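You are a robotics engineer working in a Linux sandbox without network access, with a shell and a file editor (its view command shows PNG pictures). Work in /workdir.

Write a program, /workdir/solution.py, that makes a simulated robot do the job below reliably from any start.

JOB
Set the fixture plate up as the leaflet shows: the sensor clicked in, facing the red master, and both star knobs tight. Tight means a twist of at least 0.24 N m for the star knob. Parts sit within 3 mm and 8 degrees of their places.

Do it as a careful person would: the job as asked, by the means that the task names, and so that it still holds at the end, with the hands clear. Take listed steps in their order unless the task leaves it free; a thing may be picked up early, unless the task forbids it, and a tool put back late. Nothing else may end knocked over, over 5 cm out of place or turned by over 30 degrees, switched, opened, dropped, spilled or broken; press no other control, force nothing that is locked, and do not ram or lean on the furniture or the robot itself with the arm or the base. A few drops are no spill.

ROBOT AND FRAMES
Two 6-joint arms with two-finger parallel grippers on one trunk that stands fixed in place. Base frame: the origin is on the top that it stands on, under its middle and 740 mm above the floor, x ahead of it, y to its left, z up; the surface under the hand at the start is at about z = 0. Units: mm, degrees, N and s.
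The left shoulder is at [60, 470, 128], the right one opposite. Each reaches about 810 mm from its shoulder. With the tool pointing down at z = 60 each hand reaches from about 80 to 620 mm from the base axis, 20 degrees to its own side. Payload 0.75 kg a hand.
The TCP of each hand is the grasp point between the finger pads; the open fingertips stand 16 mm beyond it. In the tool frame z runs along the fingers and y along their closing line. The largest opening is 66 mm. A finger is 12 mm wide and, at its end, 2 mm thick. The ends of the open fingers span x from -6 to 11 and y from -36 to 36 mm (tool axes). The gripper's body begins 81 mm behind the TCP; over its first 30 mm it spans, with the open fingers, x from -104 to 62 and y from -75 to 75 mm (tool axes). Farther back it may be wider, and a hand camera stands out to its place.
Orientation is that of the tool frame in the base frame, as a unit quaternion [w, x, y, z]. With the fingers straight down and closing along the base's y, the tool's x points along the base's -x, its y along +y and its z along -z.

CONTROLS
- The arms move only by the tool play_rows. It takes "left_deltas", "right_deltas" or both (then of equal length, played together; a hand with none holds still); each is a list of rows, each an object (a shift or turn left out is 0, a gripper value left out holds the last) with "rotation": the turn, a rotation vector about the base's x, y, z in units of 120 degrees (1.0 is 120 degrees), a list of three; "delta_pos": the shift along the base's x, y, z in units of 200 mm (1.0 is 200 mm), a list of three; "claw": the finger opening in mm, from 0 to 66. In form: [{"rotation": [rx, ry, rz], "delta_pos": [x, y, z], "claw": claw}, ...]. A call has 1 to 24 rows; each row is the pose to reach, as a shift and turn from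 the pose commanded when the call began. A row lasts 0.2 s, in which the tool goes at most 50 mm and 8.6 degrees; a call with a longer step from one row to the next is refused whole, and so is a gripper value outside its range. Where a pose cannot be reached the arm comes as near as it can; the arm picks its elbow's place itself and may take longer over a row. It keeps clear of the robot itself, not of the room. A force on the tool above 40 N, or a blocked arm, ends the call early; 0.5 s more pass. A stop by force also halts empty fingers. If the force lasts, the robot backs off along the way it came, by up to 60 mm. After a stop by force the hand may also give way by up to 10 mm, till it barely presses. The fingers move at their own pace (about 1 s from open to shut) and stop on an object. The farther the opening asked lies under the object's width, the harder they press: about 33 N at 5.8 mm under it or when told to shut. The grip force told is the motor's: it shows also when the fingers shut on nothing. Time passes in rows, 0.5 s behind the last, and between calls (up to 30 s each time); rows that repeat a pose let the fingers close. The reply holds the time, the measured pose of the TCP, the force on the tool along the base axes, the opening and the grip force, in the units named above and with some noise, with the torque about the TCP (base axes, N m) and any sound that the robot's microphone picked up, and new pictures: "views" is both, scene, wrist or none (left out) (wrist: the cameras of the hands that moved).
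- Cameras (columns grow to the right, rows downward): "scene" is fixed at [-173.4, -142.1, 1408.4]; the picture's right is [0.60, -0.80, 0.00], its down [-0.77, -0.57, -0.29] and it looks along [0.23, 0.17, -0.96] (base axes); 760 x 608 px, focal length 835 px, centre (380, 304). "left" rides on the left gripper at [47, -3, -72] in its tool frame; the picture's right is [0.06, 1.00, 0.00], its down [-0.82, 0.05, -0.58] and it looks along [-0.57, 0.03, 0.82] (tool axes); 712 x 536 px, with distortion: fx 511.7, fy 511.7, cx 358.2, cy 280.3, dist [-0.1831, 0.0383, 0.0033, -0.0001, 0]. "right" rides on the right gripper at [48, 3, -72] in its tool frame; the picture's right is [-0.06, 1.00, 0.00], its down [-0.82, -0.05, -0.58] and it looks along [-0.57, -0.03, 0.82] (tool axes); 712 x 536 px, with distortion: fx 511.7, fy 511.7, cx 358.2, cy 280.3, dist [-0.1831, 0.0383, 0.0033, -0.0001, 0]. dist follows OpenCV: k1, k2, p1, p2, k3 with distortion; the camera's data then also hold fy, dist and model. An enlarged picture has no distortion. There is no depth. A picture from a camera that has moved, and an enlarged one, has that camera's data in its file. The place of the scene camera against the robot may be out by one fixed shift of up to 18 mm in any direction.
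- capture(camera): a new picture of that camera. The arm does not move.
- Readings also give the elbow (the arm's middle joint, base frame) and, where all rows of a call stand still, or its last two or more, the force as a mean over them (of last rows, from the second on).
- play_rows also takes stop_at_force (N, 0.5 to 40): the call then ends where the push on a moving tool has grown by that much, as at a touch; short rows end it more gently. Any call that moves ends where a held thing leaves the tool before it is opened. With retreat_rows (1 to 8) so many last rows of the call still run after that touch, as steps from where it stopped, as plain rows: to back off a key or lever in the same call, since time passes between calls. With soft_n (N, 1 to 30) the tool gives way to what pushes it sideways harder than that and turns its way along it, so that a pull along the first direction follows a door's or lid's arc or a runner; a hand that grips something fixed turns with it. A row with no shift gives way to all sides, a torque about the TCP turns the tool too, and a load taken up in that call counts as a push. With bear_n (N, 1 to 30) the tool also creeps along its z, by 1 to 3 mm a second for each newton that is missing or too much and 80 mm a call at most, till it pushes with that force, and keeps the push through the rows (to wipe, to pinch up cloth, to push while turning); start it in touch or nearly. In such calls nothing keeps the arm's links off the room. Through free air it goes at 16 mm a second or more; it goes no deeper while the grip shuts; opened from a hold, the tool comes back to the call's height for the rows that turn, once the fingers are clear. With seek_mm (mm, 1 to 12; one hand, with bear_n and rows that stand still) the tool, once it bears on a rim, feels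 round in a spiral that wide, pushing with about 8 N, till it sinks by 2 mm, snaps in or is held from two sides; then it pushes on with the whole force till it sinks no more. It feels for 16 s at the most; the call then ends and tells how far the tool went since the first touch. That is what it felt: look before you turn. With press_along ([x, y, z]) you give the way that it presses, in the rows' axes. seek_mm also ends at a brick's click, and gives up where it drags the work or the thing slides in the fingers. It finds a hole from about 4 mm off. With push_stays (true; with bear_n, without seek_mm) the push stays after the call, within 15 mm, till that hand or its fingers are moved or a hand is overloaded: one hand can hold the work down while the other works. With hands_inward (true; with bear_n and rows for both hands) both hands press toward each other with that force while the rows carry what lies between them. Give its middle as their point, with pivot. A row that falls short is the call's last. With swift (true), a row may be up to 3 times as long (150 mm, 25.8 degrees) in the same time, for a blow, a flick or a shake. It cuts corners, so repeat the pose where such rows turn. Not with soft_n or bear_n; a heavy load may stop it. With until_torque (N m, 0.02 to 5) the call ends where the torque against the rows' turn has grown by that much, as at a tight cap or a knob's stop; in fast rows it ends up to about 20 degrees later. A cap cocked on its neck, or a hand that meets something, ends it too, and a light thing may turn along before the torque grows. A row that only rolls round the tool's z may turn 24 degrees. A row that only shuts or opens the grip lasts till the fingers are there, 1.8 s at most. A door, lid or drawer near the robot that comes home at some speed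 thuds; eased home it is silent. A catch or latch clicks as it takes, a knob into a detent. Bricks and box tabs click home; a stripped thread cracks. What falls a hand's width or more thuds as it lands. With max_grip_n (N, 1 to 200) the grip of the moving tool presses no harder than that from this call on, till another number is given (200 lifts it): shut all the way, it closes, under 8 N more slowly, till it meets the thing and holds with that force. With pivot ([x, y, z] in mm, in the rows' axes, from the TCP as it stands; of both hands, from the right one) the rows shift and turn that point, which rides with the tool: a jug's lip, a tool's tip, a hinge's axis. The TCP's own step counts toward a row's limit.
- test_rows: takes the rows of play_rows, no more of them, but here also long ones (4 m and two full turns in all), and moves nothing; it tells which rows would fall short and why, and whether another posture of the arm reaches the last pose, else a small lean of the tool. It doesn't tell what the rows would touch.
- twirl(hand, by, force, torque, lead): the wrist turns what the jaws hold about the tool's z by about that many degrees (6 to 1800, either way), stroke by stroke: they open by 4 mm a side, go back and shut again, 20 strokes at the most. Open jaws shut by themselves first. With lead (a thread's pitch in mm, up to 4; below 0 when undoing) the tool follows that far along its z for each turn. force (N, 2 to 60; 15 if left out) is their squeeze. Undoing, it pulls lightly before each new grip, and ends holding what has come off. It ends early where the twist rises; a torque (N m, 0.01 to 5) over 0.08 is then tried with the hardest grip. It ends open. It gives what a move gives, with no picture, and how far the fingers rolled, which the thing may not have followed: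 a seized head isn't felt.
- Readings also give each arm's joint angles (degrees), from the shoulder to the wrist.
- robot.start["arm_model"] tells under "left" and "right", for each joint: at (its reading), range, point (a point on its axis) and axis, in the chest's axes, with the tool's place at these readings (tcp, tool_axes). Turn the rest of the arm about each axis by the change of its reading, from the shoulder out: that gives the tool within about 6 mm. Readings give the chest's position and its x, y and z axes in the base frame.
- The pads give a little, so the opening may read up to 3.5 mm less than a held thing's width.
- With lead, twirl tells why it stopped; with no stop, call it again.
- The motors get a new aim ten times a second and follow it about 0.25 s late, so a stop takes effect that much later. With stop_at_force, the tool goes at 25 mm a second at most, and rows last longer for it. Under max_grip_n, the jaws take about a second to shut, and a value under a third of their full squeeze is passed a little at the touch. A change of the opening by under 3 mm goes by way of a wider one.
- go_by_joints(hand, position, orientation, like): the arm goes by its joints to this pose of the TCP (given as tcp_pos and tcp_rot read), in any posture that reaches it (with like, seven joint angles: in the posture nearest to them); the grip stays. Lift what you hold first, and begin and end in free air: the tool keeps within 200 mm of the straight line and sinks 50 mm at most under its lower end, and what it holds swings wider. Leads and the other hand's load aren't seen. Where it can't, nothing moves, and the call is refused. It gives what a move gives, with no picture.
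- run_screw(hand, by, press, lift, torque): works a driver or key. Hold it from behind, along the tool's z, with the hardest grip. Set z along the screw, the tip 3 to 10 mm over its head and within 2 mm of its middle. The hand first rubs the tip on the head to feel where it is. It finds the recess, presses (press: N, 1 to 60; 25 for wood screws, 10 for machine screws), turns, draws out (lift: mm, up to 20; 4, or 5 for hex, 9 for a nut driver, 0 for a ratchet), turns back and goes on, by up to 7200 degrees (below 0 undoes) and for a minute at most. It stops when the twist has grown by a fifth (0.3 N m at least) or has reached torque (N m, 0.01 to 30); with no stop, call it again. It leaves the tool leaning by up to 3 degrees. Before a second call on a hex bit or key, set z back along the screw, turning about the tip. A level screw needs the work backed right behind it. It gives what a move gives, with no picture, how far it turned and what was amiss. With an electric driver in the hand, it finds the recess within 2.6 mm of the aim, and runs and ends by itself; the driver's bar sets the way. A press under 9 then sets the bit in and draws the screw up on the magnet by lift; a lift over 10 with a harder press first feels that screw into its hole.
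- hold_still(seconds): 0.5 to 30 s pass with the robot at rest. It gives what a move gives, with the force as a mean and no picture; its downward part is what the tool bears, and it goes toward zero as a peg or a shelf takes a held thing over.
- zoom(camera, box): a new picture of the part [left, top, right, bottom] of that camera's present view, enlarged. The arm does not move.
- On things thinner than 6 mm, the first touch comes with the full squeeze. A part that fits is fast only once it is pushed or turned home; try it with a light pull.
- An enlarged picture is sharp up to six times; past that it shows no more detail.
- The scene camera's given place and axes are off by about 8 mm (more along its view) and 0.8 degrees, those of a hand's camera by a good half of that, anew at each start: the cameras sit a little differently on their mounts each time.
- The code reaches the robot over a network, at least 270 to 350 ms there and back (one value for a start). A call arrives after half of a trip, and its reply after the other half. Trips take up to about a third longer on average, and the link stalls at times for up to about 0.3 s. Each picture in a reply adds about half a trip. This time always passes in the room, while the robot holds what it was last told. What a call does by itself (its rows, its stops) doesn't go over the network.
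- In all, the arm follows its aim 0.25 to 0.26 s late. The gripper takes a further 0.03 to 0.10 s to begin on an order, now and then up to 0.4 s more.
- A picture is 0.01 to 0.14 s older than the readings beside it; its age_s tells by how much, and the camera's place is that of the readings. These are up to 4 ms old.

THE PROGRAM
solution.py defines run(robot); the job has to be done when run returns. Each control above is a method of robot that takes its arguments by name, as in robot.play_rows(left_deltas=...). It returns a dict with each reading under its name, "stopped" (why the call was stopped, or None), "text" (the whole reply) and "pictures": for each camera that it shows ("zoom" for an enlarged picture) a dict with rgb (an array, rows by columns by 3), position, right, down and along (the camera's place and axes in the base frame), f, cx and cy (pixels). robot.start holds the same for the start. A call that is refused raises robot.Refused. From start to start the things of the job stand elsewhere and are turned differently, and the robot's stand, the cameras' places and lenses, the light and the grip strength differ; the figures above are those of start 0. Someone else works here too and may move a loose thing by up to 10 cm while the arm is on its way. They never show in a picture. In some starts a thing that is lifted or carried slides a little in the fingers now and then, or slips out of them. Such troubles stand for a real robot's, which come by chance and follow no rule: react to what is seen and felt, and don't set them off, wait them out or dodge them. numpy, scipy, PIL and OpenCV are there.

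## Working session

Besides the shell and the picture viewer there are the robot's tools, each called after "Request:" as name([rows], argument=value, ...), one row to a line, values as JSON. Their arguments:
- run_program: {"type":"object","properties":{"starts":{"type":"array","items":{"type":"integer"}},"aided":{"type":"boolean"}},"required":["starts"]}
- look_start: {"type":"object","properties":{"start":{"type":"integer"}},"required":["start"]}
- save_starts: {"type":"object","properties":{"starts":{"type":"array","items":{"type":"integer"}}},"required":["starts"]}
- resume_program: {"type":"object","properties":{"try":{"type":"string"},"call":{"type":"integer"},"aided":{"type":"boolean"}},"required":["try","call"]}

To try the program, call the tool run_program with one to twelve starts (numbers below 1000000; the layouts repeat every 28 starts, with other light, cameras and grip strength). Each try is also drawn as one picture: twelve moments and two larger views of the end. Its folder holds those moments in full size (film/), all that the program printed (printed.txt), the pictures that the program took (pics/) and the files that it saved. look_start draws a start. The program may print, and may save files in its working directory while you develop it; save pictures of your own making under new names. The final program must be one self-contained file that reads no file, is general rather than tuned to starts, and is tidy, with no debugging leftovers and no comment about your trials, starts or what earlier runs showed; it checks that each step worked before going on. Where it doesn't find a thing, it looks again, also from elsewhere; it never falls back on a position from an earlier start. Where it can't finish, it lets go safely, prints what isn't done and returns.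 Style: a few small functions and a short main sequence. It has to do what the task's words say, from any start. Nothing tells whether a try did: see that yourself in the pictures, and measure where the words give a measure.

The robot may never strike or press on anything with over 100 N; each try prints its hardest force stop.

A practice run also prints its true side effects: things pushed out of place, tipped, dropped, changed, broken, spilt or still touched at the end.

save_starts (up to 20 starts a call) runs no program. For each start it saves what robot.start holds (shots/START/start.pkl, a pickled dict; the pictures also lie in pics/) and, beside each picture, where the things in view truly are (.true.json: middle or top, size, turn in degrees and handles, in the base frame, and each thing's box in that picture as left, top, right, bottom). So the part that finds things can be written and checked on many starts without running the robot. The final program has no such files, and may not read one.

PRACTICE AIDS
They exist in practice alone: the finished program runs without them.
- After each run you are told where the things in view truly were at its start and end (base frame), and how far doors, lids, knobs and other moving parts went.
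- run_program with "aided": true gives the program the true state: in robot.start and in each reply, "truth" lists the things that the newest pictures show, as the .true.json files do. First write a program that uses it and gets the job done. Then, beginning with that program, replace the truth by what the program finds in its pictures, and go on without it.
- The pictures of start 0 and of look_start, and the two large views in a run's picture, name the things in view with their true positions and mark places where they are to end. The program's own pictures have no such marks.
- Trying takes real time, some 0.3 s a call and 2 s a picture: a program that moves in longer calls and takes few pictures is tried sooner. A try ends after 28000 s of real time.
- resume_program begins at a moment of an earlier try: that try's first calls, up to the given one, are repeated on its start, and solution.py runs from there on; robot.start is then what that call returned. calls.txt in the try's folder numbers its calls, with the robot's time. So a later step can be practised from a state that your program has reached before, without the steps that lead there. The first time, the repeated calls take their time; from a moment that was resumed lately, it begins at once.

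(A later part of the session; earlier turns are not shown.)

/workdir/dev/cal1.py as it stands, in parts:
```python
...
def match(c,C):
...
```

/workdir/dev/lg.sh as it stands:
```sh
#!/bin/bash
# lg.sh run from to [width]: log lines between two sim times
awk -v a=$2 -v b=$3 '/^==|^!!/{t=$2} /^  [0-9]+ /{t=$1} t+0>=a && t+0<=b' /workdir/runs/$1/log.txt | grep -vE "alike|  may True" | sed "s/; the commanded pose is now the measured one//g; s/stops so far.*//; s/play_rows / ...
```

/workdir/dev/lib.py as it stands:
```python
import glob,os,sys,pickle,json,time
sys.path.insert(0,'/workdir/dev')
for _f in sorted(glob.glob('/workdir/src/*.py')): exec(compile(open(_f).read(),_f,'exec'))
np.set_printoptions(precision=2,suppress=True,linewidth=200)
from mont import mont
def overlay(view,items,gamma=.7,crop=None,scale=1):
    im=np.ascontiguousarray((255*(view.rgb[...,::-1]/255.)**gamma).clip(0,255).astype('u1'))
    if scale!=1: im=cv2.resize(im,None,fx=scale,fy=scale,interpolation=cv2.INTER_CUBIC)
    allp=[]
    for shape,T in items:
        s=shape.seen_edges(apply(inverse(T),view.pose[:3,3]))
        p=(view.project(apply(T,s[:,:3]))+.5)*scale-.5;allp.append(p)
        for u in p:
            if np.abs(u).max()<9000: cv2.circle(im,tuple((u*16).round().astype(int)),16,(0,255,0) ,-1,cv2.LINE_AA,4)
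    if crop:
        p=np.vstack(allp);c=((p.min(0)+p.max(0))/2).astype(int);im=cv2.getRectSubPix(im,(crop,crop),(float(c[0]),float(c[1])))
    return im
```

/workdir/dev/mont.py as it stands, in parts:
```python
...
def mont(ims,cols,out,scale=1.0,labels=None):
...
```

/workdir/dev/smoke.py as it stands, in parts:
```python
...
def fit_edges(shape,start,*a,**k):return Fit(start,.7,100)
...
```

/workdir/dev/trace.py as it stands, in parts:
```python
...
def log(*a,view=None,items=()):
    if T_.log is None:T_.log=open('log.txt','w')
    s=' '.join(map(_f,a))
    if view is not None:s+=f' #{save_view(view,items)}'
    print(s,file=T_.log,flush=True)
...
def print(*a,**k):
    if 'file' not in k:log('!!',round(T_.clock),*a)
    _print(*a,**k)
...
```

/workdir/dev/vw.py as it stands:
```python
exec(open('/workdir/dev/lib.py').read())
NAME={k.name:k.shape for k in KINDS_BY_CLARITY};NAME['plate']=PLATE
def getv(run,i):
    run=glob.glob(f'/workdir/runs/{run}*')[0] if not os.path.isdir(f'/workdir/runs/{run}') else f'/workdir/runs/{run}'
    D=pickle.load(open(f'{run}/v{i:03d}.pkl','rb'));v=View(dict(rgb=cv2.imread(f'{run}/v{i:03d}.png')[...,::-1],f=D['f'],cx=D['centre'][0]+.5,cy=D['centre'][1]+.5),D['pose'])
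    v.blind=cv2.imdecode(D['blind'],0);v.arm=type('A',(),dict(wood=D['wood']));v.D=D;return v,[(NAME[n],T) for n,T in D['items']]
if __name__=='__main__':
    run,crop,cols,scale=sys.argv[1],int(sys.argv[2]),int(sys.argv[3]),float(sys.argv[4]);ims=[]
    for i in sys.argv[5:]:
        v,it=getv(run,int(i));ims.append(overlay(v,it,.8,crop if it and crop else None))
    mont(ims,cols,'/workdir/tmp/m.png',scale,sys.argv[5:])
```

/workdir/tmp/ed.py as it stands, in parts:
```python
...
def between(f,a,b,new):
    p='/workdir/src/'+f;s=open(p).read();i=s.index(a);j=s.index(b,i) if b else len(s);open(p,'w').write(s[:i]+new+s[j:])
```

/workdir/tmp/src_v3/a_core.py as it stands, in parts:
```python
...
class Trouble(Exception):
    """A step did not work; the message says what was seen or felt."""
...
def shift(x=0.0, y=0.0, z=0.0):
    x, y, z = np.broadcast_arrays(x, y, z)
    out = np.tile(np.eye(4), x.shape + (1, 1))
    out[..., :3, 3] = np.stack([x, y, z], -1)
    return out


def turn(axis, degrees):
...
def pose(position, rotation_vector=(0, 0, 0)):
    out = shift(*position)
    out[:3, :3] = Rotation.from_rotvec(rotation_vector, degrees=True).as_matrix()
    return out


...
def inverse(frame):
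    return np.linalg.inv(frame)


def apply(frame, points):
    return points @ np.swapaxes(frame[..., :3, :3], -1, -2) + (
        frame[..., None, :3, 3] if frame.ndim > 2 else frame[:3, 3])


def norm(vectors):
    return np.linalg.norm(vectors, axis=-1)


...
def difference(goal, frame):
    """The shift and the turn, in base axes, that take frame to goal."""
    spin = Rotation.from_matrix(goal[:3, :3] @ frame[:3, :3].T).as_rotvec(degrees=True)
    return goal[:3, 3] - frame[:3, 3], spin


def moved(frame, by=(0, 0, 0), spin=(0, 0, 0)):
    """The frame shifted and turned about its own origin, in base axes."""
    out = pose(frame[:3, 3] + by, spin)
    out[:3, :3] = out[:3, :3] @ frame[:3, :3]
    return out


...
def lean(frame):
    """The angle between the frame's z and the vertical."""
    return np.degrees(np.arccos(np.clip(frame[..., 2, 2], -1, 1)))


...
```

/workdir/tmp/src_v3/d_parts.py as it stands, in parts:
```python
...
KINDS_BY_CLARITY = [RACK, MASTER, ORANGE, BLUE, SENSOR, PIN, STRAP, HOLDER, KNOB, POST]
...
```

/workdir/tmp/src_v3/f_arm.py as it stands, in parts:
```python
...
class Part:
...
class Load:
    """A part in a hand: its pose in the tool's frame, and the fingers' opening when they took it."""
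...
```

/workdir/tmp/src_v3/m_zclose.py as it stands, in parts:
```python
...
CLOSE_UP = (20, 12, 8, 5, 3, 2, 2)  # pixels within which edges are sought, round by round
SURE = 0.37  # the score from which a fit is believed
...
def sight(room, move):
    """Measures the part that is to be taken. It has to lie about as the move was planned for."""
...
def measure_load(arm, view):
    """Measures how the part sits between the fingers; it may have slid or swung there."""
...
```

```bash
cd /workdir && grep -E "^(==|!!)" runs/023_start87/log.txt | cut -c1-150 | head -24; echo; dev/lg.sh 023_start87 380 720 170 | grep -v "  may" | head -90
```

```text
== 414 rest pin left final 2.42 [155.8 59.6 12.0] 0 > [303.2 16.3 32.0] 0 tilt 0 0 w 16
== 486 rest pin left final 2.83 [407.3 208.7 12.0] 0 > [325.3 100.8 32.0] 0 tilt 0 0 w 16
== 536 rest pin left final 3.62 [184.3 491.6 12.0] 0 > [277.3 99.7 32.0] 0 tilt 15 15 w 16
!! 566 Step 1: the rest pin has slid too far in the fingers.
== 582 rest pin left final 2.83 [99.5 0.7 12.0] 0 > [277.3 99.7 32.0] 0 tilt 0 0 w 16
!! 592 Step 1: the rest pin is not seen where it was.
== 620 rest pin right STOP 39.37 [133.9 -11.6 12.0] 180 > [340.0 -330.0 8.0] 90 tilt 38 53 w 16
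== 671 rest pin right final 15.51 [339.4 -330.0 8.0] 90 > [277.3 99.7 32.0] 0 tilt 45 45 w 16
!! 715 Step 1: the rest pin has slid too far in the fingers.
== 734 rest pin right final 17.01 [100.2 1.0 8.0] 90 > [277.3 99.7 32.0] 0 tilt 45 45 w 16
!! 766 Step 1: the rest pin has slid too far in the fingers.
== 785 rest pin right final 18.51 [99.6 1.1 8.0] 90 > [277.3 99.7 32.0] 0 tilt 45 45 w 16
!! 820 Step 1: the rest pin has slid too far in the fingers.
== 839 rest pin right final 20.01 [99.1 0.3 8.0] 90 > [277.3 99.7 32.0] 0 tilt 45 45 w 16
!! 972 Step 1: the rest pin does not go in.
== 1000 rest pin left final 3.19 [160.9 -0.1 12.0] 0 > [277.3 99.7 32.0] 0 tilt 8 8 w 16
!! 1021 Step 1: the rest pin is not seen where it was.
== 1042 rest pin right STOP 24.16 [164.3 -7.6 8.0] 90 > [100.0 0.0 8.0] 90 tilt 0 0 w 16
== 1088 rest pin right final 16.66 [100.2 0.8 8.0] 90 > [277.3 99.7 32.0] 0 tilt 52 38 w 16
== 1153 orange corner locator left final 1.12 [106.7 89.0 0.0] 0 > [259.5 113.8 32.0] 0 tilt 0 0 w 34
== 1206 blue corner locator left final 1.12 [345.2 331.6 0.0] 0 > [262.0 0.8 32.0] 0 tilt 0 0 w 34
== 1254 blue corner locator left final 1.12 [403.2 489.8 0.0] 0 > [345.0 2.7 32.0] 0 tilt 0 0 w 34
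== 1309 blue corner locator left final 2.93 [469.6 15.1 0.0] 0 > [342.5 115.7 32.0] 0 tilt 15 15 w 34
== 1358 sensor holder left STOP 10.21 [73.1 326.7 0.0] 0 > [120.0 0.0 0.0] 0 tilt 15 15 w 50

== 414 rest pin left final 2.42 [155.8 59.6 12.0] 0 > [303.2 16.3 32.0] 0 tilt 0 0 w 16
  sight 0.64 62 [0.7 -0.1 0.0] [-0.0 0.3 -0.1] #1
  sight 0.58 62 [-0.1 0.0 -0.0] [-0.1 0.1 0.0] #2
  creep [0.2 -0.5 -1.1] [0.5 0.3 -0.2]
  took 14.40 14.40
  measure_load 0.65 32 [-0.2 0.1 1.2] [-0.1 -0.1 -0.0] #3
  plate_in 0.69 270 [-0.3 0.2 0.6] [-0.0 0.1 -0.1] #4
  creep [-0.0 -0.1 0.3] [-0.0 -0.3 0.3]
  478 {bear_n: 4} [-0.2 -0.2 -0.0] [-0.4 -0.5 0.3] F [-0.1 1.8 9.2] w 14.40 q6 -136.52
  481 {bear_n: 12} [-0.1 -0.2 -0.0] [-0.5 -0.6 0.2] F [0.5 1.1 12.5] w 14.40 q6 -136.43
  plate_in 0.71 361 [0.0 -0.0 0.7] [-0.1 0.0 -0.1] #5
  check_seated 0.68 62 [-0.2 0.1 -0.4] [-0.3 -0.2 -0.1] #6
== 486 rest pin left final 2.83 [407.3 208.7 12.0] 0 > [325.3 100.8 32.0] 0 tilt 0 0 w 16
  sight 0.49 48 [-0.6 -0.2 0.2] [-0.1 -0.0 -0.0] #7
  sight 0.57 62 [0.3 -0.1 -0.4] [0.2 0.2 -0.5] #8
  creep [0.1 -0.1 -1.8] [0.4 0.5 -0.2]
  took 14.50 14.50
  measure_load 0.60 32 [-0.2 -0.4 0.4] [0.3 -0.2 -0.0] #9
  plate_in 0.64 320 [-0.3 0.0 0.5] [-0.0 0.1 -0.1] #10
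  creep [-0.0 -0.4 -2.5] [0.4 0.2 0.0]
  529 {bear_n: 4} [0.3 -0.8 1.5] [0.5 0.0 0.2] F [-1.5 2.8 4.4] w 14.50 q6 35.89
  532 {bear_n: 12} [0.5 -1.1 -1.9] [0.4 -0.1 0.5] F [-3.3 5.5 13.1] w 14.00 q6 35.56
  plate_in 0.65 389 [-0.1 0.1 0.8] [0.0 0.1 -0.1] #11
  check_seated 0.68 62 [0.2 -0.5 -0.3] [0.6 0.4 0.0] #12
== 536 rest pin left final 3.62 [184.3 491.6 12.0] 0 > [277.3 99.7 32.0] 0 tilt 15 15 w 16
  sight 0.64 48 [0.1 0.3 -0.1] [0.2 -0.1 0.0] #13
  sight 0.54 48 [0.2 0.1 -0.1] [0.2 -0.3 -0.0] #14
  creep [-1.0 -0.1 -1.5] [-0.1 0.3 -0.2]
  took 14.30 14.30
  measure_load 0.57 27 [0.1 -2.5 0.6] [-14.0 -0.3 0.0] #15
  plate_in 0.50 222 [0.0 0.1 0.6] [0.0 0.1 -0.0] #16
!! 566 Step 1: the rest pin has slid too far in the fingers.
put_aside
  creep [-0.6 0.4 -0.7] [0.1 0.1 0.1]
  578 {bear_n: 2} [-172.2 -95.3 -22.8] [12.0 9.3 73.3] F [-0.2 1.5 6.3] w 14.40 q6 -51.44
== 582 rest pin left final 2.83 [99.5 0.7 12.0] 0 > [277.3 99.7 32.0] 0 tilt 0 0 w 16
  sight 0.00 62 [0.0 -0.0 0.0] [0.0 0.0 0.0] #17
!! 592 Step 1: the rest pin is not seen where it was.
   lost? 0.00 96
   lost? 0.00 96
   lost? 0.00 96
identify 3 620 2 views 1 s pin[133.9 -11.6 12.0]180
== 620 rest pin right STOP 39.37 [133.9 -11.6 12.0] 180 > [340.0 -330.0 8.0] 90 tilt 38 53 w 16
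  sight 0.67 107 [-0.5 0.9 0.4] [-0.1 -0.0 -0.1] #18
  sight 0.63 107 [-0.5 0.1 0.1] [-0.1 -0.0 0.8] #19
  creep [0.1 -0.7 0.1] [-0.1 0.3 -0.5]
  took 14.10 14.10
  measure_load 0.32 67 [0.1 -0.4 0.5] [2.7 -0.0 0.1] #20
  creep [-0.6 0.1 1.0] [-0.3 0.1 0.3]
== 671 rest pin right final 15.51 [339.4 -330.0 8.0] 90 > [277.3 99.7 32.0] 0 tilt 45 45 w 16
  sight 0.63 68 [-3.5 -0.0 -0.3] [0.1 0.0 0.2] #21
  sight 0.61 62 [-0.0 -0.2 0.1] [-0.2 0.0 -0.4] #22
  creep [0.1 -0.3 0.6] [0.1 -0.5 0.0]
  took 14.40 14.40
  measure_load 0.33 37 [-1.7 -0.2 0.1] [-4.5 15.7 -0.0] #23
  plate_in 0.61 341 [0.1 0.1 -0.3] [-0.0 0.0 -0.1] #24
!! 715 Step 1: the rest pin has slid too far in the fingers.
put_aside
  creep [0.2 0.7 -2.2] [-0.2 0.2 0.1]
```

```bash
cd /workdir && export OMP_NUM_THREADS=1 OPENBLAS_NUM_THREADS=1 && dev/lg.sh 023_start87 720 1150 150 | grep -v "  may" | grep -vE "sight|took|lost"; python3 dev/vw.py 023_start87 260 4 1.2 15 20 23 27 31 35 37 39
```

```text
  730 {bear_n: 2} [-154.3 -95.8 -25.5] [-10.7 73.3 -13.9] F [-0.5 -2.5 5.4] w 14.40 q6 -114.01
== 734 rest pin right final 17.01 [100.2 1.0 8.0] 90 > [277.3 99.7 32.0] 0 tilt 45 45 w 16
  creep [0.3 0.3 1.0] [-0.1 0.1 0.1]
  measure_load 0.43 40 [-0.9 0.1 -2.6] [-4.2 14.1 -0.1] #27
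  plate_in 0.62 333 [0.2 -0.1 -0.3] [-0.0 -0.0 -0.1] #28
!! 766 Step 1: the rest pin has slid too far in the fingers.
put_aside
  creep [-0.1 -0.0 -1.0] [0.1 0.2 -0.4]
  781 {bear_n: 2} [-150.9 -96.1 -27.1] [-10.2 75.0 -13.9] F [2.3 0.3 6.1] w 14.70 q6 -115.30
== 785 rest pin right final 18.51 [99.6 1.1 8.0] 90 > [277.3 99.7 32.0] 0 tilt 45 45 w 16
  creep [0.7 -0.7 -0.8] [-0.3 0.0 -0.5]
  measure_load 0.34 36 [-0.2 0.2 -3.7] [-4.5 16.0 -0.1] #31
  plate_in 0.62 287 [0.1 0.0 -0.2] [-0.1 0.0 -0.1] #32
!! 820 Step 1: the rest pin has slid too far in the fingers.
put_aside
  creep [-1.0 0.0 -3.4] [-0.2 0.1 0.3]
  835 {bear_n: 2} [-155.6 -96.4 -28.1] [-10.9 72.9 -13.9] F [0.3 -5.1 5.8] w 14.20 q6 -113.84
== 839 rest pin right final 20.01 [99.1 0.3 8.0] 90 > [277.3 99.7 32.0] 0 tilt 45 45 w 16
  creep [0.6 -0.4 0.2] [0.1 -0.2 -0.1]
  measure_load 0.37 29 [4.1 1.4 -1.3] [3.7 -13.1 0.0] #35
  plate_in 0.60 354 [0.4 -0.1 -0.2] [-0.0 0.0 -0.1] #36
  creep [-0.7 0.8 -1.3] [-0.1 -0.1 -0.0]
  881 {bear_n: 4} [0.2 2.8 7.8] [0.8 -0.2 0.2] F [0.1 1.0 6.6] w 14.20 q6 -102.98
  884 {bear_n: 12} [1.7 2.9 7.1] [1.1 -0.7 0.2] F [-0.9 0.9 13.1] w 14.20 q6 -102.37
  894 {bear_n: 20, seek_mm: 3} [-8.9 5.0 6.6] [0.9 -0.9 -0.6] F [-0.3 -8.7 10.0] w 14.20 q6 -100.83 None 
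  measure_load 0.42 28 [-0.2 0.1 -0.5] [-0.0 -0.3 0.0] #37
  plate_in 0.72 173 [0.2 0.1 -0.4] [-0.0 0.1 -0.1] #38
  creep [0.5 -0.3 0.1] [0.2 0.0 0.2]
  904 {bear_n: 4} [2.5 0.6 6.2] [1.7 -0.6 0.0] F [2.3 6.7 4.4] w 14.20 q6 -101.99
  907 {bear_n: 12} [5.9 1.4 4.9] [2.8 -1.3 -0.1] F [0.2 3.3 12.2] w 14.20 q6 -100.74
  measure_load 0.36 28 [0.5 0.1 -0.3] [0.3 -1.1 0.0] #39
  plate_in 0.71 255 [0.1 -0.2 -0.1] [0.1 -0.0 -0.0] #40
  creep [0.5 -0.0 0.8] [0.8 0.2 -0.2]
  919 {bear_n: 4} [0.9 0.7 5.5] [1.3 -0.1 -0.0] F [0.1 1.7 7.2] w 14.20 q6 -103.71
  922 {bear_n: 12} [2.0 2.6 5.5] [2.0 -0.7 0.0] F [-0.5 1.2 11.5] w 14.20 q6 -102.93
  932 {bear_n: 20, seek_mm: 3} [7.6 1.5 -0.9] [2.4 -1.2 -0.1] F [0.0 -1.1 0.9] w 14.20 q6 -102.10 it sank and bears again, or is held from two sides 
  measure_load 0.33 28 [0.2 0.2 -0.5] [-0.0 -0.4 -0.0] #41
  plate_in 0.68 302 [0.1 -0.0 -0.4] [0.1 0.0 -0.0] #42
  creep [-0.9 0.0 -1.2] [0.8 0.3 0.2]
  948 {bear_n: 4} [0.2 2.0 5.3] [2.1 -0.3 0.1] F [-0.4 0.3 6.3] w 14.20 q6 -103.20
  950 {bear_n: 12} [1.7 4.2 4.9] [2.8 -1.0 0.5] F [-0.2 -2.7 13.1] w 14.20 q6 -102.76
  968 {bear_n: 20, seek_mm: 3} [1.2 -0.8 4.8] [2.9 -1.0 -0.3] F [-0.7 -0.9 7.9] w 14.20 q6 -101.42 None 
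  970 {bear_n: 26} [11.5 1.3 -6.5] [4.3 -2.0 0.2] F [-1.5 -1.7 27.9] w 14.20 q6 -100.21
  short [-4.0 -6.2 -34.1] [-2.4 1.2 0.1] [76.4 44.0 62.7 -31.7 63.3 -102.4] 
!! 972 Step 1: the rest pin does not go in.
put_aside
  creep [0.4 -0.6 -0.0] [-0.2 0.2 -0.1]
  996 {bear_n: 2} [-100.5 -105.1 -22.6] [-0.0 0.0 103.4] F [0.6 1.0 1.6] w 14.20 q6 106.31
== 1000 rest pin left final 3.19 [160.9 -0.1 12.0] 0 > [277.3 99.7 32.0] 0 tilt 8 8 w 16
!! 1021 Step 1: the rest pin is not seen where it was.
identify 4 1042 2 views 1 s pin[164.3 -7.6 8.0]90
== 1042 rest pin right STOP 24.16 [164.3 -7.6 8.0] 90 > [100.0 0.0 8.0] 90 tilt 0 0 w 16
  creep [0.8 1.0 -2.0] [-0.5 0.2 -0.1]
  measure_load 0.46 70 [-1.3 0.4 -1.0] [0.4 1.0 0.1] #46
  creep [0.3 0.6 0.6] [1.3 0.2 0.0]
== 1088 rest pin right final 16.66 [100.2 0.8 8.0] 90 > [277.3 99.7 32.0] 0 tilt 52 38 w 16
  creep [-0.8 0.0 -0.6] [-0.3 0.4 0.1]
  measure_load 0.56 27 [-1.0 0.4 0.9] [-0.4 -0.6 -0.0] #49
  plate_in 0.74 155 [0.2 0.3 0.1] [0.1 0.1 -0.1] #50
  creep [0.9 0.7 -0.7] [-0.1 0.3 -0.0]
  1137 {bear_n: 4} [0.6 0.3 -1.0] [0.5 0.2 0.1] F [0.9 -4.0 9.4] w 14.50 q6 95.46
  1139 {bear_n: 12} [0.7 0.3 -1.3] [0.8 0.4 0.3] F [0.0 -6.4 13.9] w 14.40 q6 94.91
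  short [-3.7 -3.6 -30.5] [-2.5 1.4 0.6] [52.0 52.7 46.6 37.6 84.8 94.8] 
  plate_in 0.59 169 [0.2 0.3 -0.3] [0.1 0.1 0.0] #51
  check_seated 0.68 51 [-0.5 -0.1 -0.1] [0.4 0.3 0.1] #52
check 0.75/96 0.69/124 0.74/124
```

View /workdir/tmp/m.png

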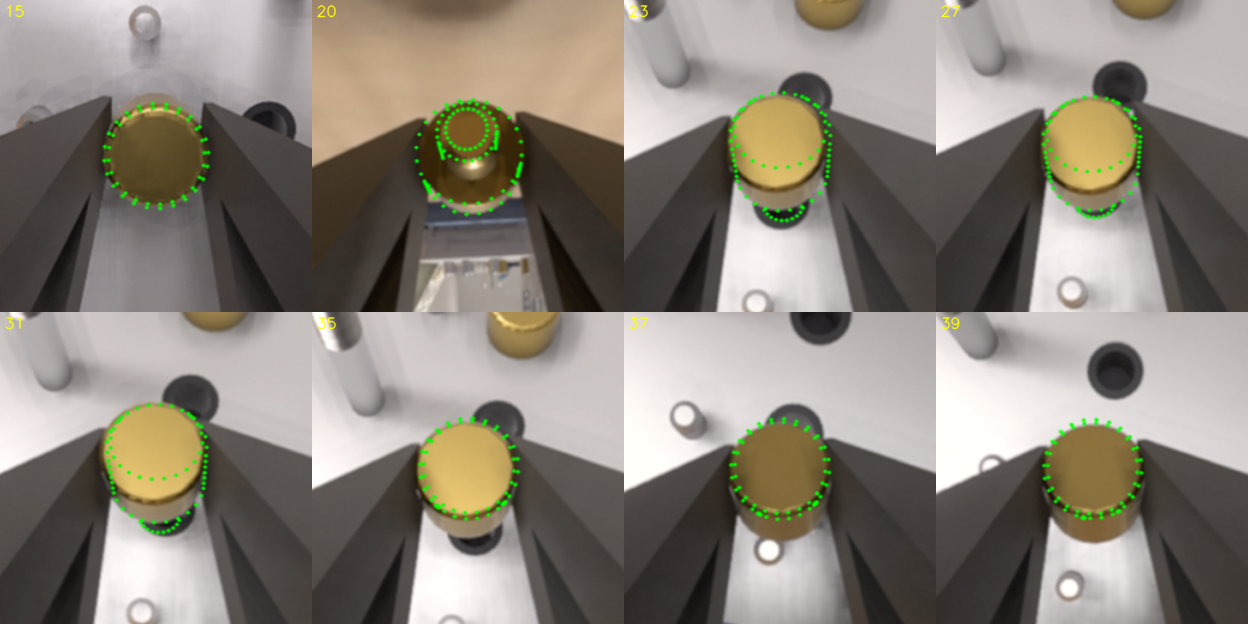

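```bash
cd /workdir && export OMP_NUM_THREADS=1 OPENBLAS_NUM_THREADS=1 && cat > dev/t_load.py <<'E'
__name__='x'
exec(open('/workdir/dev/vw.py').read())
import re
KIND={k.shape:k for k in KINDS_BY_CLARITY}
def cases(pat):
    for f in sorted(glob.glob(f'/workdir/runs/{pat}/log.txt')):
        run=f.split('/')[-2];first=True
        for l in open(f):
            if l.startswith('=='):first=True
            m=re.match(r'\s+measure_load (\S+) (\d+) \[(.*)\] \[(.*)\] #(\d+)',l)
            if m and first:
                first=False
                v,it=getv(run,int(m[5]));shape,T=it[0];at=T@shift(*shape.middle)
                at0=moved(at,-np.array(m[3].split(),float));at0[:3,:3]=pose((0,0,0),-np.array(m[4].split(),float))[:3,:3]@at[:3,:3]
                yield run,int(m[5]),v,KIND[shape],at0@shift(*-shape.middle),float(m[1]),T
def rel(tool,T,T0):
    d=inverse(tool)@T@inverse(T0)@tool;p=apply(d,np.array([2.5,0,10.]))-[2.5,0,10]
    return np.r_[p,Rotation.from_matrix(d[:3,:3]).as_rotvec(degrees=True)].round(1)
E
cat > tmp/t3.py <<'E'
exec(open('/workdir/dev/t_load.py').read())
for run,i,v,kind,T0,sc,T in cases('02[23]*'):
    tool=v.D['tool'];old=rel(tool,T,T0)
    if sc>.58 and abs(old[4])<4:continue
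    out=[]
    for re_ in (CLOSE_UP,CLOSE_UP[2:],CLOSE_UP[3:]):
        f=fit_edges(kind.shape,T0,[v],[2,.4,1.5,.7,3,.7],re_,axes=tool[:3,:3]);r=rel(tool,f.pose,T0);out.append(f'{f.score:.2f} {r[0]:4} {r[1]:4} {r[2]:4} {r[4]:5}')
    if abs(old[4])>3 or sc<.45 or max(float(o[:4]) for o in out)>sc+.05:print(run[2:],i,kind.name[-6:],f'{sc:.2f}',old[[0,1,2,4]],'|',' | '.join(out))
E
python3 tmp/t3.py
```

```text
2_start56 3 st pin 0.37 [ 0.9 -0.2  0.2 -0.1] | 0.37  1.0 -0.2  0.0  -0.4 | 0.55  1.1 -0.7 -0.4   0.4 | 0.53  0.7 -0.6  0.1  -1.0
3_start102 48 ocator 0.74 [-0.3 -0.1  4.3  5.4] | 0.58  0.1  0.1  3.2   4.8 | 0.31  0.2  0.0  0.6   0.7 | 0.30  0.2  0.0  0.5   0.6
3_start85 37 ocator 0.71 [-0.3  0.2  1.5  5.1] | 0.72 -0.3  0.2  1.5   5.1 | 0.72 -0.3  0.2  1.5   5.1 | 0.39 -0.9  0.3  1.5   0.5
3_start86 21 ocator 0.19 [  0.7   0.4   4.3 -18.2] | 0.12  0.2  0.0  0.2   0.9 | 0.11  0.4 -0.1 -0.1   0.7 | 0.12  0.2 -0.1 -0.3  -1.1
3_start87 15 st pin 0.57 [ -0.4   0.   -0.3 -14. ] | 0.50  0.3  0.0  0.2  -1.0 | 0.50  0.3  0.0  0.1  -1.0 | 0.51  0.1  0.1 -0.2   0.7
3_start87 20 st pin 0.32 [-0.2 -0.1 -0.8 -2.7] | 0.31 -0.3 -0.1 -0.6  -2.8 | 0.31 -0.2 -0.1 -0.8  -2.7 | 0.31 -0.3 -0.1 -0.7  -2.7
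3_start87 23 st pin 0.33 [  1.4  -0.3   0.6 -16.3] | 0.27 -0.2 -0.2 -0.2  -0.5 | 0.28 -0.2 -0.1 -0.1  -0.6 | 0.28 -0.3 -0.1  0.2  -0.3
3_start87 27 st pin 0.43 [ -0.3  -0.4   3.3 -14.7] | 0.36  0.2 -0.4 -1.3  -0.4 | 0.36  0.2 -0.4 -1.3  -0.4 | 0.26 -0.1 -0.1 -0.0  -0.0
3_start87 31 st pin 0.34 [ -1.3  -0.2   3.8 -16.6] | 0.30  0.3 -0.2 -0.3  -0.5 | 0.30  0.3 -0.2 -0.3  -0.5 | 0.33  0.3 -0.2 -0.4  -0.8
3_start87 35 st pin 0.37 [-0.2 -0.2  2.8 13.6] | 0.29  1.1 -0.1 -0.2  -0.2 | 0.33  0.9 -0.2 -0.1  -1.0 | 0.44  0.6 -0.6 -0.1  -1.0
3_start97 42 ocator 0.33 [ -1.8  -0.6   3.4 -17.2] | 0.18  1.4  0.3 -0.4   1.0 | 0.17 -0.6 -0.2  0.5  -1.3 | 0.18 -0.6 -0.2  0.5  -1.9
3_start98 18 st pin 0.37 [-3.   0.3  3.  -1.3] | 0.27 -0.5  0.1 -0.1  -2.0 | 0.26 -0.4  0.1 -0.2  -1.9 | 0.27 -0.6  0.0  0.2  -2.3
3_start98 97 r knob 0.40 [-0.4 -0.8 -0.5 -0.2] | 0.41 -0.4 -0.8 -0.5  -0.2 | 0.38 -0.6 -0.7 -0.3  -0.8 | 0.26 -0.3 -0.2 -0.2   0.2
```

```bash
cd /workdir && export OMP_NUM_THREADS=1 OPENBLAS_NUM_THREADS=1 && cat > tmp/t4.py <<'E'
exec(open('/workdir/dev/t_load.py').read())
ims=[]
for run,i,v,kind,T0,sc,T in cases('02[23]*'):
    tool=v.D['tool'];old=rel(tool,T,T0)
    if sc>.45 and abs(old[4])<10:continue
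    R=[]
    for x,y,z,sw in itertools.product((-2,0,2),(-1.5,0,1.5),(-2,0,2),(-5,0,5)):
        f=fit_edges(kind.shape,tool@shift(x,y,z)@turn('y',sw)@inverse(tool)@T0,[v],[2,1,2,3,3,3],CLOSE_UP[2:],axes=tool[:3,:3]);R.append(f)
    f=max(R,key=lambda f:f.score);print(run[2:],i,kind.name[-6:],f'{sc:.2f}',old,'|',f'{f.score:.2f}',rel(tool,f.pose,T0),round(180-lean(tool)))
    ims.append(overlay(v,[(kind.shape,f.pose)],.8,240))
mont(ims,5,'/workdir/tmp/m.png',1.1)
E
python3 tmp/t4.py
```

```text
2_start56 3 st pin 0.37 [ 0.9 -0.2  0.2 -0.  -0.1 -0. ] | 0.60 [ 1.5 -0.8 -1.  -0.4  0.2  0. ] 1
3_start86 21 ocator 0.19 [  0.7   0.4   4.3   0.1 -18.2   0.1] | 0.17 [ 1.6  0.5  2.7  0.4 -5.6 -1.4] 15
3_start87 15 st pin 0.57 [ -0.4   0.   -0.3   0.  -14.    0. ] | 0.58 [ 1.2 -0.  -1.9 -0.5 -1.2 -0.1] 15
3_start87 20 st pin 0.32 [-0.2 -0.1 -0.8 -0.1 -2.7 -0. ] | 0.54 [-0.4  0.3 -1.  -0.1  0.2 -0.1] 53
3_start87 23 st pin 0.33 [  1.4  -0.3   0.6   0.1 -16.3   0.1] | 0.53 [ 0.6 -1.  -2.1 -0.8 -0.5 -0.8] 45
3_start87 27 st pin 0.43 [ -0.3  -0.4   3.3  -0.  -14.7  -0. ] | 0.55 [ 0.2 -0.8 -1.6  0.5 -0.1  0.5] 45
3_start87 31 st pin 0.34 [ -1.3  -0.2   3.8   0.1 -16.6   0.2] | 0.61 [ 1.6 -0.7 -3.7 -0.2  4.7 -0.2] 45
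3_start87 35 st pin 0.37 [-0.2 -0.2  2.8 -0.1 13.6 -0. ] | 0.58 [ 1.2 -0.8 -1.1 -0.6 -0.6 -0.6] 45
3_start89 64 l post 0.45 [-0.3 -0.6  0.   0.   0.3 -0.2] | 0.46 [-0.3 -0.6  0.1 -0.1  0.2 -0.2] 7
3_start97 42 ocator 0.33 [ -1.8  -0.6   3.4  -0.1 -17.2  -0.6] | 0.33 [ 1.1 -0.3  4.1  1.3 -5.1 -1.3] 15
3_start98 18 st pin 0.37 [-3.   0.3  3.   0.2 -1.3  0.2] | 0.68 [-0.7  0.7 -0.2  0.2  0.3  0.1] 53
3_start98 97 r knob 0.40 [-0.4 -0.8 -0.5 -0.5 -0.2  0.1] | 0.49 [-2.1 -1.1  1.1 -0.1 -1.8 -0.3] 0
3_start98 154 r knob 0.45 [ 0.3  0.3 -0.1  0.3 -0.8 -0.1] | 0.48 [ 0.4  0.2 -0.1  0.6 -0.7 -0.2] 1
```

View /workdir/tmp/m.png

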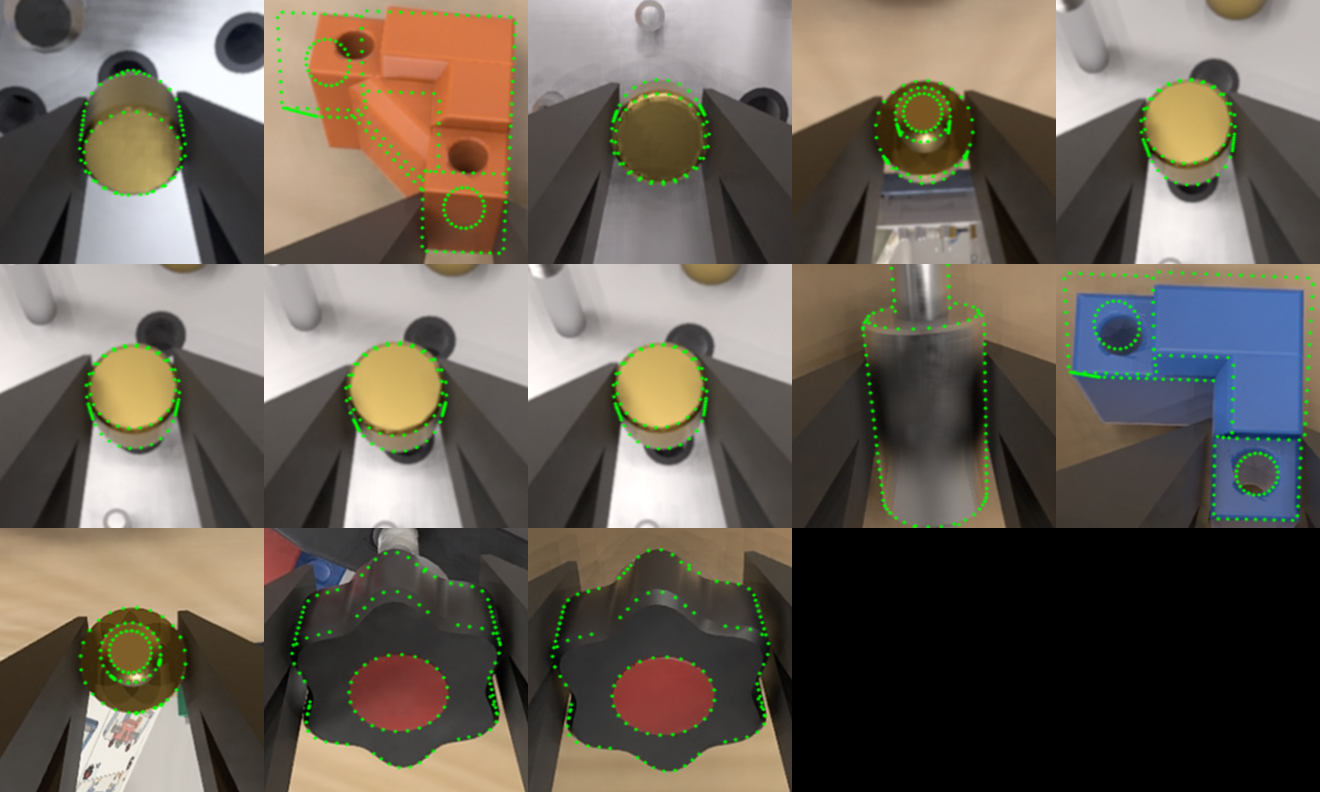

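```bash
cd /workdir && export OMP_NUM_THREADS=1 OPENBLAS_NUM_THREADS=1 && rm -rf tmp/src_v4 && cp -r src tmp/src_v4 && cat > tmp/e1.py <<'E'
exec(open('/workdir/tmp/ed.py').read())
between('m_zclose.py','def fit_close(','def sight(','''def fit_close(shape, start, strays, view, spread, **options):
    """Fits a shape in a close view, and from the stray poses as well unless that is clearly right."""
    fits = [fit_edges(shape, start, [view], spread, CLOSE_UP, **options)]
    if fits[0].score < 0.6:
        fits += [fit_edges(shape, stray, [view], spread, CLOSE_UP[1:], **options) for stray in strays]
    return max(fits, key=lambda fit: fit.score - min(norm(np.array(difference(fit.pose, start))).sum() / 130, 0.13))


''')
between('m_zclose.py','def measure_load(','@functools.lru_cache(maxsize=2)','''def measure_load(arm, view):
    """Measures how the part sits between the fingers; it may have slid there, or swung about their tips."""
    load, tool = arm.load, arm.tool
    slides = [shift(x, y, 0.7 * x) for x, y in itertools.product((-1.2, 0, 1.2), (-1, 0, 1))]
    slides += [shift(x, 0, z) for x, z in itertools.product((-4, 0, 4), (0, 4, 8))]
    swings = [shift(z=16 + z) @ turn("y", swing) @ shift(z=-16) for z in (0, 4) for swing in range(-55, 60, 10)]
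    fit = fit_close(load.part.kind.shape, tool @ load.in_hand, tool @ np.array(slides + swings) @ load.in_hand, view,
                    [2, 0.5, 1.5, 0.7, 3, 0.7], axes=tool[:3, :3])
    if fit.score < SURE - 0.07:
        raise Trouble(f"the {load.part.kind.name} does not sit in the fingers as it was taken")
    load.in_hand = inverse(tool) @ fit.pose


''')
E
cat tmp/ed.py; python3 tmp/e1.py; cat > tmp/t5.py <<'E'
exec(open('/workdir/dev/t_load.py').read())
S=[];t=time.time()
for run,i,v,kind,T0,sc,T in cases('02[23]*'):
    tool=v.D['tool'];old=rel(tool,T,T0);arm=type('A',(),{})();arm.tool=tool;arm.load=Load(Part(kind),inverse(tool)@T0,0)
    _f=fit_close
    def fc(*a,**k):
        global F;F=_f(*a,**k);return F
    fit_close=fc
    try:measure_load(arm,v)
    except Trouble:pass
    fit_close=_f;new=rel(tool,F.pose,T0);S.append((sc,F.score))
    if np.abs(new-old).max()>1.2 or F.score<.46 or abs(new[4])>4:print(run[2:],i,kind.name[-6:],f'{sc:.2f}',old[[0,1,2,4]],'|',f'{F.score:.2f}',new[[0,1,2,4]])
print(len(S),np.mean(S,0),time.time()-t)
E
python3 tmp/t5.py
```

```text
def sub(f,a,b,n=1):
    p='/workdir/src/'+f if not f.startswith('dev/') else '/workdir/'+f
    s=open(p).read();assert s.count(a)>=1,(f,a);assert n==0 or s.count(a)==n,(f,a,s.count(a));open(p,'w').write(s.replace(a,b))
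def between(f,a,b,new):
    p='/workdir/src/'+f;s=open(p).read();i=s.index(a);j=s.index(b,i) if b else len(s);open(p,'w').write(s[:i]+new+s[j:])
3_start102 48 ocator 0.74 [-0.3 -0.1  4.3  5.4] | 0.74 [-0.3 -0.1  4.4  5.4]
3_start85 37 ocator 0.71 [-0.3  0.2  1.5  5.1] | 0.72 [-0.3  0.2  1.5  5.1]
3_start86 21 ocator 0.19 [  0.7   0.4   4.3 -18.2] | 0.68 [  3.5   0.4   3.2 -40.6]
3_start87 15 st pin 0.57 [ -0.4   0.   -0.3 -14. ] | 0.53 [ 0.9 -0.  -1.5 -1.1]
3_start87 20 st pin 0.32 [-0.2 -0.1 -0.8 -2.7] | 0.54 [-0.5  0.3 -0.7  0.1]
3_start87 23 st pin 0.33 [  1.4  -0.3   0.6 -16.3] | 0.51 [-0.1 -1.  -0.8 -0.5]
3_start87 27 st pin 0.43 [ -0.3  -0.4   3.3 -14.7] | 0.55 [-0.4 -0.8 -0.6  0.2]
3_start87 31 st pin 0.34 [ -1.3  -0.2   3.8 -16.6] | 0.56 [ 0.3 -0.8 -0.7 -0.4]
3_start87 35 st pin 0.37 [-0.2 -0.2  2.8 13.6] | 0.58 [ 0.8 -0.8 -0.3 -1. ]
3_start88 20 st pin 0.56 [-1.3 -0.4  0.7 -0.2] | 0.47 [-0.5 -0.5 -0.6  0.1]
3_start89 15 st pin 0.59 [-0.4 -0.1  1.3  0.3] | 0.60 [ 0.6 -0.1  0.  -1.7]
3_start89 64 l post 0.45 [-0.3 -0.6  0.   0.3] | 0.46 [-0.4 -0.6  0.2  0.1]
3_start97 42 ocator 0.33 [ -1.8  -0.6   3.4 -17.2] | 0.33 [-0.1 -0.3  8.7  1.3]
3_start98 18 st pin 0.37 [-3.   0.3  3.  -1.3] | 0.67 [-0.8  0.7 -0.2  0.1]
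3_start98 33 ocator 0.57 [ 0.1 -0.4  1.7  0.9] | 0.68 [ 0.8 -0.7  0.3 -0.8]
3_start98 97 r knob 0.40 [-0.4 -0.8 -0.5 -0.2] | 0.44 [-0.8 -1.  -0.1 -0.6]
295 [0.61 0.62] 161.79556703567505
```

```bash
cd /workdir && export OMP_NUM_THREADS=1 OPENBLAS_NUM_THREADS=1 && cat > tmp/t6.py <<'E'
exec(open('/workdir/dev/t_load.py').read())
for run,i,v,kind,T0,sc,T in cases('023_start97'):
    if i!=42:continue
    tool=v.D['tool'];R=[]
    for sw,x,z in itertools.product(range(-45,20,10),range(-8,12,4),range(-4,16,4)):
        R.append(fit_edges(kind.shape,tool@shift(x,0,z)@turn('y',sw)@inverse(tool)@T0,[v],[2,.5,1.5,.7,3,.7],CLOSE_UP[1:],axes=tool[:3,:3]))
    R.sort(key=lambda f:-f.score)
    for f in R[:5]:print(round(f.score,2),rel(tool,f.pose,T0))
    print(inverse(tool)@T0)
E
python3 tmp/t6.py; grep -E "^(==|!!)" runs/023_start97/log.txt | cut -c1-150 | sed -n 1,40p | grep -B2 -A2 '!!'; grep -n -B8 -A22 "#42" runs/023_start97/log.txt | grep -v " may" | cut -c1-170
```

```text
0.72 [ -1.5  -0.5   0.5   0.4 -26.9  -1.5]
0.69 [ -1.5  -0.5   0.5   0.3 -27.   -1.5]
0.49 [ -1.4  -0.3  -0.2   0.  -25.4  -1.3]
0.44 [ -0.9  -0.5  -2.3  -0.2 -31.1  -0.8]
0.42 [ -2.6  -0.5   2.3   0.7 -27.1  -0.5]
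[[ 0.   -0.97  0.26 11.97]
 [-1.   -0.   -0.   -5.44]
 [ 0.   -0.26 -0.97 22.98]
 [ 0.    0.    0.    1.  ]]
== 436 orange corner locator left final 1.37 [305.2 222.4 0.0] 0 > [256.3 -47.0 32.0] 0 tilt 0 0 w 34
== 484 blue corner locator left final 4.07 [280.5 345.3 0.0] 0 > [339.3 -47.1 32.0] 0 tilt 15 15 w 34
!! 504 Step 2: the fingers shut to 0.0 mm on the blue corner locator.
== 504 blue corner locator left final 4.07 [106.3 224.1 0.0] 0 > [339.3 -47.1 32.0] 0 tilt 15 15 w 34
== 550 blue corner locator left final 7.87 [280.6 345.1 0.1] 1 > [256.2 -160.0 32.0] 0 tilt 30 30 w 34
!! 557 Step 2: the blue corner locator is not seen where it was.
== 566 blue corner locator left final 7.37 [355.2 347.8 0.0] 0 > [256.2 -160.0 32.0] 0 tilt 30 30 w 34
== 612 blue corner locator left STOP 13.10 [123.7 365.5 0.0] 0 > [126.5 2.7 0.0] 0 tilt 15 15 w 13
--
== 1146 star knob right final 0.05 [449.2 -158.7 0.0] 0 > [297.8 -31.6 76.0] 0 tilt 0 0 w 28
== 1302 star knob right final 1.12 [284.3 -255.0 0.0] 0 > [297.7 -175.6 76.0] 0 tilt 0 0 w 28
!! 1482 The fixture is set up.
119-== 612 blue corner locator left STOP 13.10 [123.7 365.5 0.0] 0 > [126.5 2.7 0.0] 0 tilt 15 15 w 13
120-  sight 0.70 174 [0.7 0.0 -0.0] [-0.1 0.2 0.2] #40
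121-   alike 0.63
122-  sight 0.79 160 [-0.1 -0.3 0.7] [-0.2 -0.1 -0.1] #41
123-   alike 0.58
124-  creep [0.1 0.1 0.5] [0.1 0.2 -0.4]
125-  took 13.80 11.80
126:  measure_load 0.33 164 [-0.9 -0.4 -6.1] [-16.0 6.3 0.5] #42
127-  creep [-0.8 0.2 0.9] [0.2 -0.1 -0.4]
133-== 662 blue corner locator right final 2.21 [126.0 2.9 0.0] 0 > [339.2 -160.1 32.0] 0 tilt 15 15 w 34
134-  665 go_by_joints {'position': [122.31253344723342, 7.485149684043307, 94.40157081566116], 'orientation': [-0.1216120571836199, 0.8324625939435605, 0.475637833084979
135-bent [-90.0 47.3 52.4 19.3 110.4 32.4]
136-  sight 0.80 188 [-0.0 -0.3 0.2] [0.2 -0.1 0.7] #43
137-   alike 0.63
138-  sight 0.81 188 [-0.1 0.1 0.2] [0.1 -0.0 0.0] #44
139-   alike 0.64
140-  creep [0.1 -0.4 -0.6] [-0.3 0.2 0.0]
141-  took 33.20 33.20
142-  measure_load 0.74 161 [0.2 -0.5 -0.3] [-0.2 -0.1 0.1] #45
143-  plate_in 0.74 102 [0.1 0.3 0.4] [-0.2 -0.0 0.1] #46
144-  creep [-0.2 0.6 -0.1] [0.4 -0.2 0.7]
145-  702 play_rows {'bear_n': 4} [0.5 -0.2 -0.3] [0.6 -0.5 0.6] F [0.4 -0.3 9.2] w 33.20 q6 40.43 None 
146-  704 play_rows {'bear_n': 12} [0.6 -0.1 -0.6] [0.8 -0.5 0.5] F [1.5 0.9 13.6] w 33.20 q6 40.37 None 
147-  plate_in 0.68 122 [0.1 0.3 0.4] [-0.1 -0.0 0.1] #47
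148-  check_seated 0.69 174 [0.4 -0.1 -0.1] [0.3 0.0 0.4] #48
```

```bash
cd /workdir && export OMP_NUM_THREADS=1 OPENBLAS_NUM_THREADS=1 && grep -E "^(==|!!)" runs/023_start88/log.txt | cut -c1-150 | grep -B1 -A2 '!!'; dev/lg.sh 023_start88 $(grep -E "^== [0-9]+ sensor (left|right)" runs/023_start88/log.txt | head -1 | cut -d' ' -f2) 1250 190 | grep -v " may" | head -60
```

```text
== 247 rest pin right final 2.42 [165.6 -63.6 12.0] 0 > [250.0 -92.0 32.0] 0 tilt 0 0 w 16
!! 293 Step 1: the rest pin is not seen where it was.
== 310 rest pin left final 2.83 [265.3 113.8 12.0] 0 > [273.2 -7.8 32.0] 0 tilt 0 0 w 16
== 364 rest pin left final 3.01 [75.8 -31.6 12.0] 0 > [225.2 -8.2 32.0] 0 tilt 8 8 w 16
--
== 834 sensor left final 2.53 [466.0 293.0 0.0] 0 > [311.6 -49.5 37.0] 0 tilt 15 15 w 24
!! 998 Step 4: the sensor does not go in.
== 1014 sensor left final 3.50 [359.9 139.9 3.6] 0 > [311.6 -49.5 37.0] 0 tilt 15 15 w 24
== 1073 heel post left final 0.05 [27.4 113.7 11.0] 0 > [248.7 52.0 32.0] 0 tilt 0 0 w 18
--
== 1539 star knob right final 0.66 [220.5 -408.0 0.0] 0 > [250.3 -122.0 76.0] 0 tilt 0 0 w 28
!! 1712 The fixture is set up.
== 834 sensor left final 2.53 [466.0 293.0 0.0] 0 > [311.6 -49.5 37.0] 0 tilt 15 15 w 24
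  sight 0.67 108 [-0.2 0.4 -0.6] [0.1 0.1 0.5] #54
  sight 0.79 123 [0.2 0.1 -0.4] [-0.0 -0.3 0.1] #55
  creep [-0.2 -0.0 0.9] [0.0 0.1 -0.0]
  took 23.00 23.00
  measure_load 0.75 102 [-0.3 0.1 -0.1] [-0.3 -0.0 0.0] #56
  plate_in 0.49 201 [2.1 0.2 -0.1] [-0.0 0.1 0.0] #57
  creep [-0.2 -0.4 0.5] [-0.2 0.0 -0.0]
  880 {bear_n: 4} [-1.7 0.4 5.1] [-0.3 -0.2 -0.2] F [-2.4 4.4 2.7] w 23.00 q6 108.48
  883 {bear_n: 12} [-1.7 0.2 5.0] [-0.5 -0.3 -0.4] F [-2.7 1.6 12.2] w 23.00 q6 108.48
  900 {bear_n: 20, seek_mm: 3} [-0.8 0.2 5.3] [-1.5 -0.1 -2.2] F [-7.8 4.7 10.7] w 23.10 q6 110.23 None 
  903 {bear_n: 26} [-0.0 -0.3 4.6] [-2.1 -0.8 -1.1] F [-11.8 13.2 26.9] w 23.10 q6 108.60
  measure_load 0.78 96 [0.0 -0.4 0.3] [0.4 3.0 0.4] #58
  plate_in 0.53 238 [1.3 0.2 0.0] [0.0 -0.0 0.1] #59
  creep [0.2 -0.6 1.0] [-0.2 0.1 0.0]
  917 {bear_n: 4} [-0.4 -0.3 5.1] [-0.4 0.0 -0.2] F [-0.2 -0.8 5.0] w 22.80 q6 106.65
  920 {bear_n: 12} [-0.5 -0.6 5.0] [-0.8 -0.4 -0.3] F [-3.1 0.2 13.7] w 23.20 q6 106.39
  937 {bear_n: 20, seek_mm: 3} [-0.2 0.5 5.2] [-2.9 -0.4 -2.2] F [-9.1 9.7 10.9] w 23.20 q6 107.44 None 
  940 {bear_n: 26} [0.7 0.2 5.1] [-3.8 -1.1 -1.7] F [-14.0 18.5 24.5] w 23.30 q6 106.24
  measure_load 0.68 95 [-0.1 -0.0 0.3] [-0.0 3.0 0.0] #60
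  plate_in 0.49 230 [1.3 -0.6 0.2] [0.0 -0.1 0.1] #61
  creep [-7.2 -5.3 -3.1] [-0.3 0.2 -1.0]
  956 {bear_n: 4} [-5.0 -3.6 10.7] [-0.4 -0.0 -0.7] F [-1.7 -6.5 9.7] w 23.10 q6 104.89
  measure_load 0.78 95 [0.1 0.2 -0.2] [-0.3 0.0 0.2] #62
  plate_in 0.60 158 [-3.8 0.0 -0.2] [0.0 -0.0 0.0] #63
  creep [-0.0 -0.3 0.6] [0.1 0.1 0.0]
  966 {bear_n: 4} [0.3 -0.9 10.6] [-0.9 -0.5 -0.2] F [1.8 -5.9 5.2] w 23.10 q6 104.07
  975 {bear_n: 12, seek_mm: 3} [2.3 1.0 5.3] [-2.3 -2.9 0.2] F [-1.8 6.4 -1.3] w 23.10 q6 100.97 it sank and bears again, or is held from two sides 
  993 {bear_n: 20, seek_mm: 3} [1.1 2.0 3.6] [-5.1 -7.0 0.3] F [-1.3 6.2 -1.2] w 23.10 q6 95.48 it sank and bears again, or is held from two sides 
  996 {bear_n: 26} [1.1 1.2 2.4] [-6.4 -8.7 0.2] F [-10.7 16.3 27.6] w 23.20 q6 93.09
!! 998 Step 4: the sensor does not go in.
put_aside
  creep [-0.4 0.2 0.6] [0.2 0.1 -0.2]
  1010 {bear_n: 2} [54.3 185.9 -33.2] [0.0 0.0 66.7] F [-1.3 2.4 4.8] w 23.20 q6 51.39
== 1014 sensor left final 3.50 [359.9 139.9 3.6] 0 > [311.6 -49.5 37.0] 0 tilt 15 15 w 24
  sight 0.66 257 [-0.7 -1.7 -4.0] [1.2 -0.6 -0.7] #64
  sight 0.73 258 [0.0 -0.2 0.4] [0.2 -0.1 -0.0] #65
  creep [-0.1 0.6 -0.5] [0.3 0.1 -0.2]
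  took 22.90 22.90
  measure_load 0.68 187 [-1.0 0.2 -0.0] [-0.2 1.6 0.0] #66
  plate_in 0.48 318 [-0.3 0.2 0.3] [-0.1 0.2 -0.0] #67
  creep [-1.0 1.1 -1.7] [1.1 0.4 0.3]
  1048 {bear_n: 4} [-0.3 -0.5 1.0] [0.0 -0.2 0.4] F [1.9 -5.9 6.6] w 22.90 q6 -72.82 None heard: snap
  1051 {bear_n: 12} [-0.4 -0.6 0.9] [-0.3 -0.6 0.2] F [-0.6 -0.7 13.7] w 22.90 q6 -73.04
check 0.75/122 0.70/122 0.71/108 0.73/394 0.78/416 0.76/444 0.83/458 0.66/422
== 1073 heel post left final 0.05 [27.4 113.7 11.0] 0 > [248.7 52.0 32.0] 0 tilt 0 0 w 18
  sight 0.59 140 [-0.0 0.0 0.4] [0.1 -0.2 0.2] #68
  sight 0.61 151 [-0.3 0.1 0.4] [-0.1 0.0 -0.4] #69
  creep [0.0 0.6 0.7] [0.5 -0.1 0.2]
  took 16.50 16.50
  measure_load 0.63 73 [-0.3 -0.4 0.0] [-0.2 -0.4 0.0] #70
  plate_in 0.63 103 [0.1 -0.2 0.1] [0.1 -0.0 0.2] #71
  creep [0.3 -0.0 -0.7] [0.0 -0.1 0.1]
  1110 {bear_n: 4} [0.3 -0.7 0.8] [-0.4 -0.1 0.1] F [0.7 0.7 12.3] w 16.50 q6 -141.05
  1112 {bear_n: 12} [0.4 -1.0 0.8] [-0.6 -0.1 0.1] F [-0.4 1.6 12.1] w 16.40 q6 -140.98
  plate_in 0.72 111 [0.1 0.1 0.1] [0.1 -0.0 0.1] #72
  check_seated 0.70 155 [0.4 -0.1 0.5] [1.0 -0.2 0.2] #73
== 1118 heel post left final 3.31 [42.2 249.1 11.0] 0 > [250.5 -152.0 32.0] 0 tilt 30 30 w 18
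  sight 0.57 109 [0.7 -0.1 0.7] [0.0 -0.8 0.2] #74
  sight 0.62 110 [0.0 -0.1 0.8] [-0.0 0.6 -0.2] #75
```

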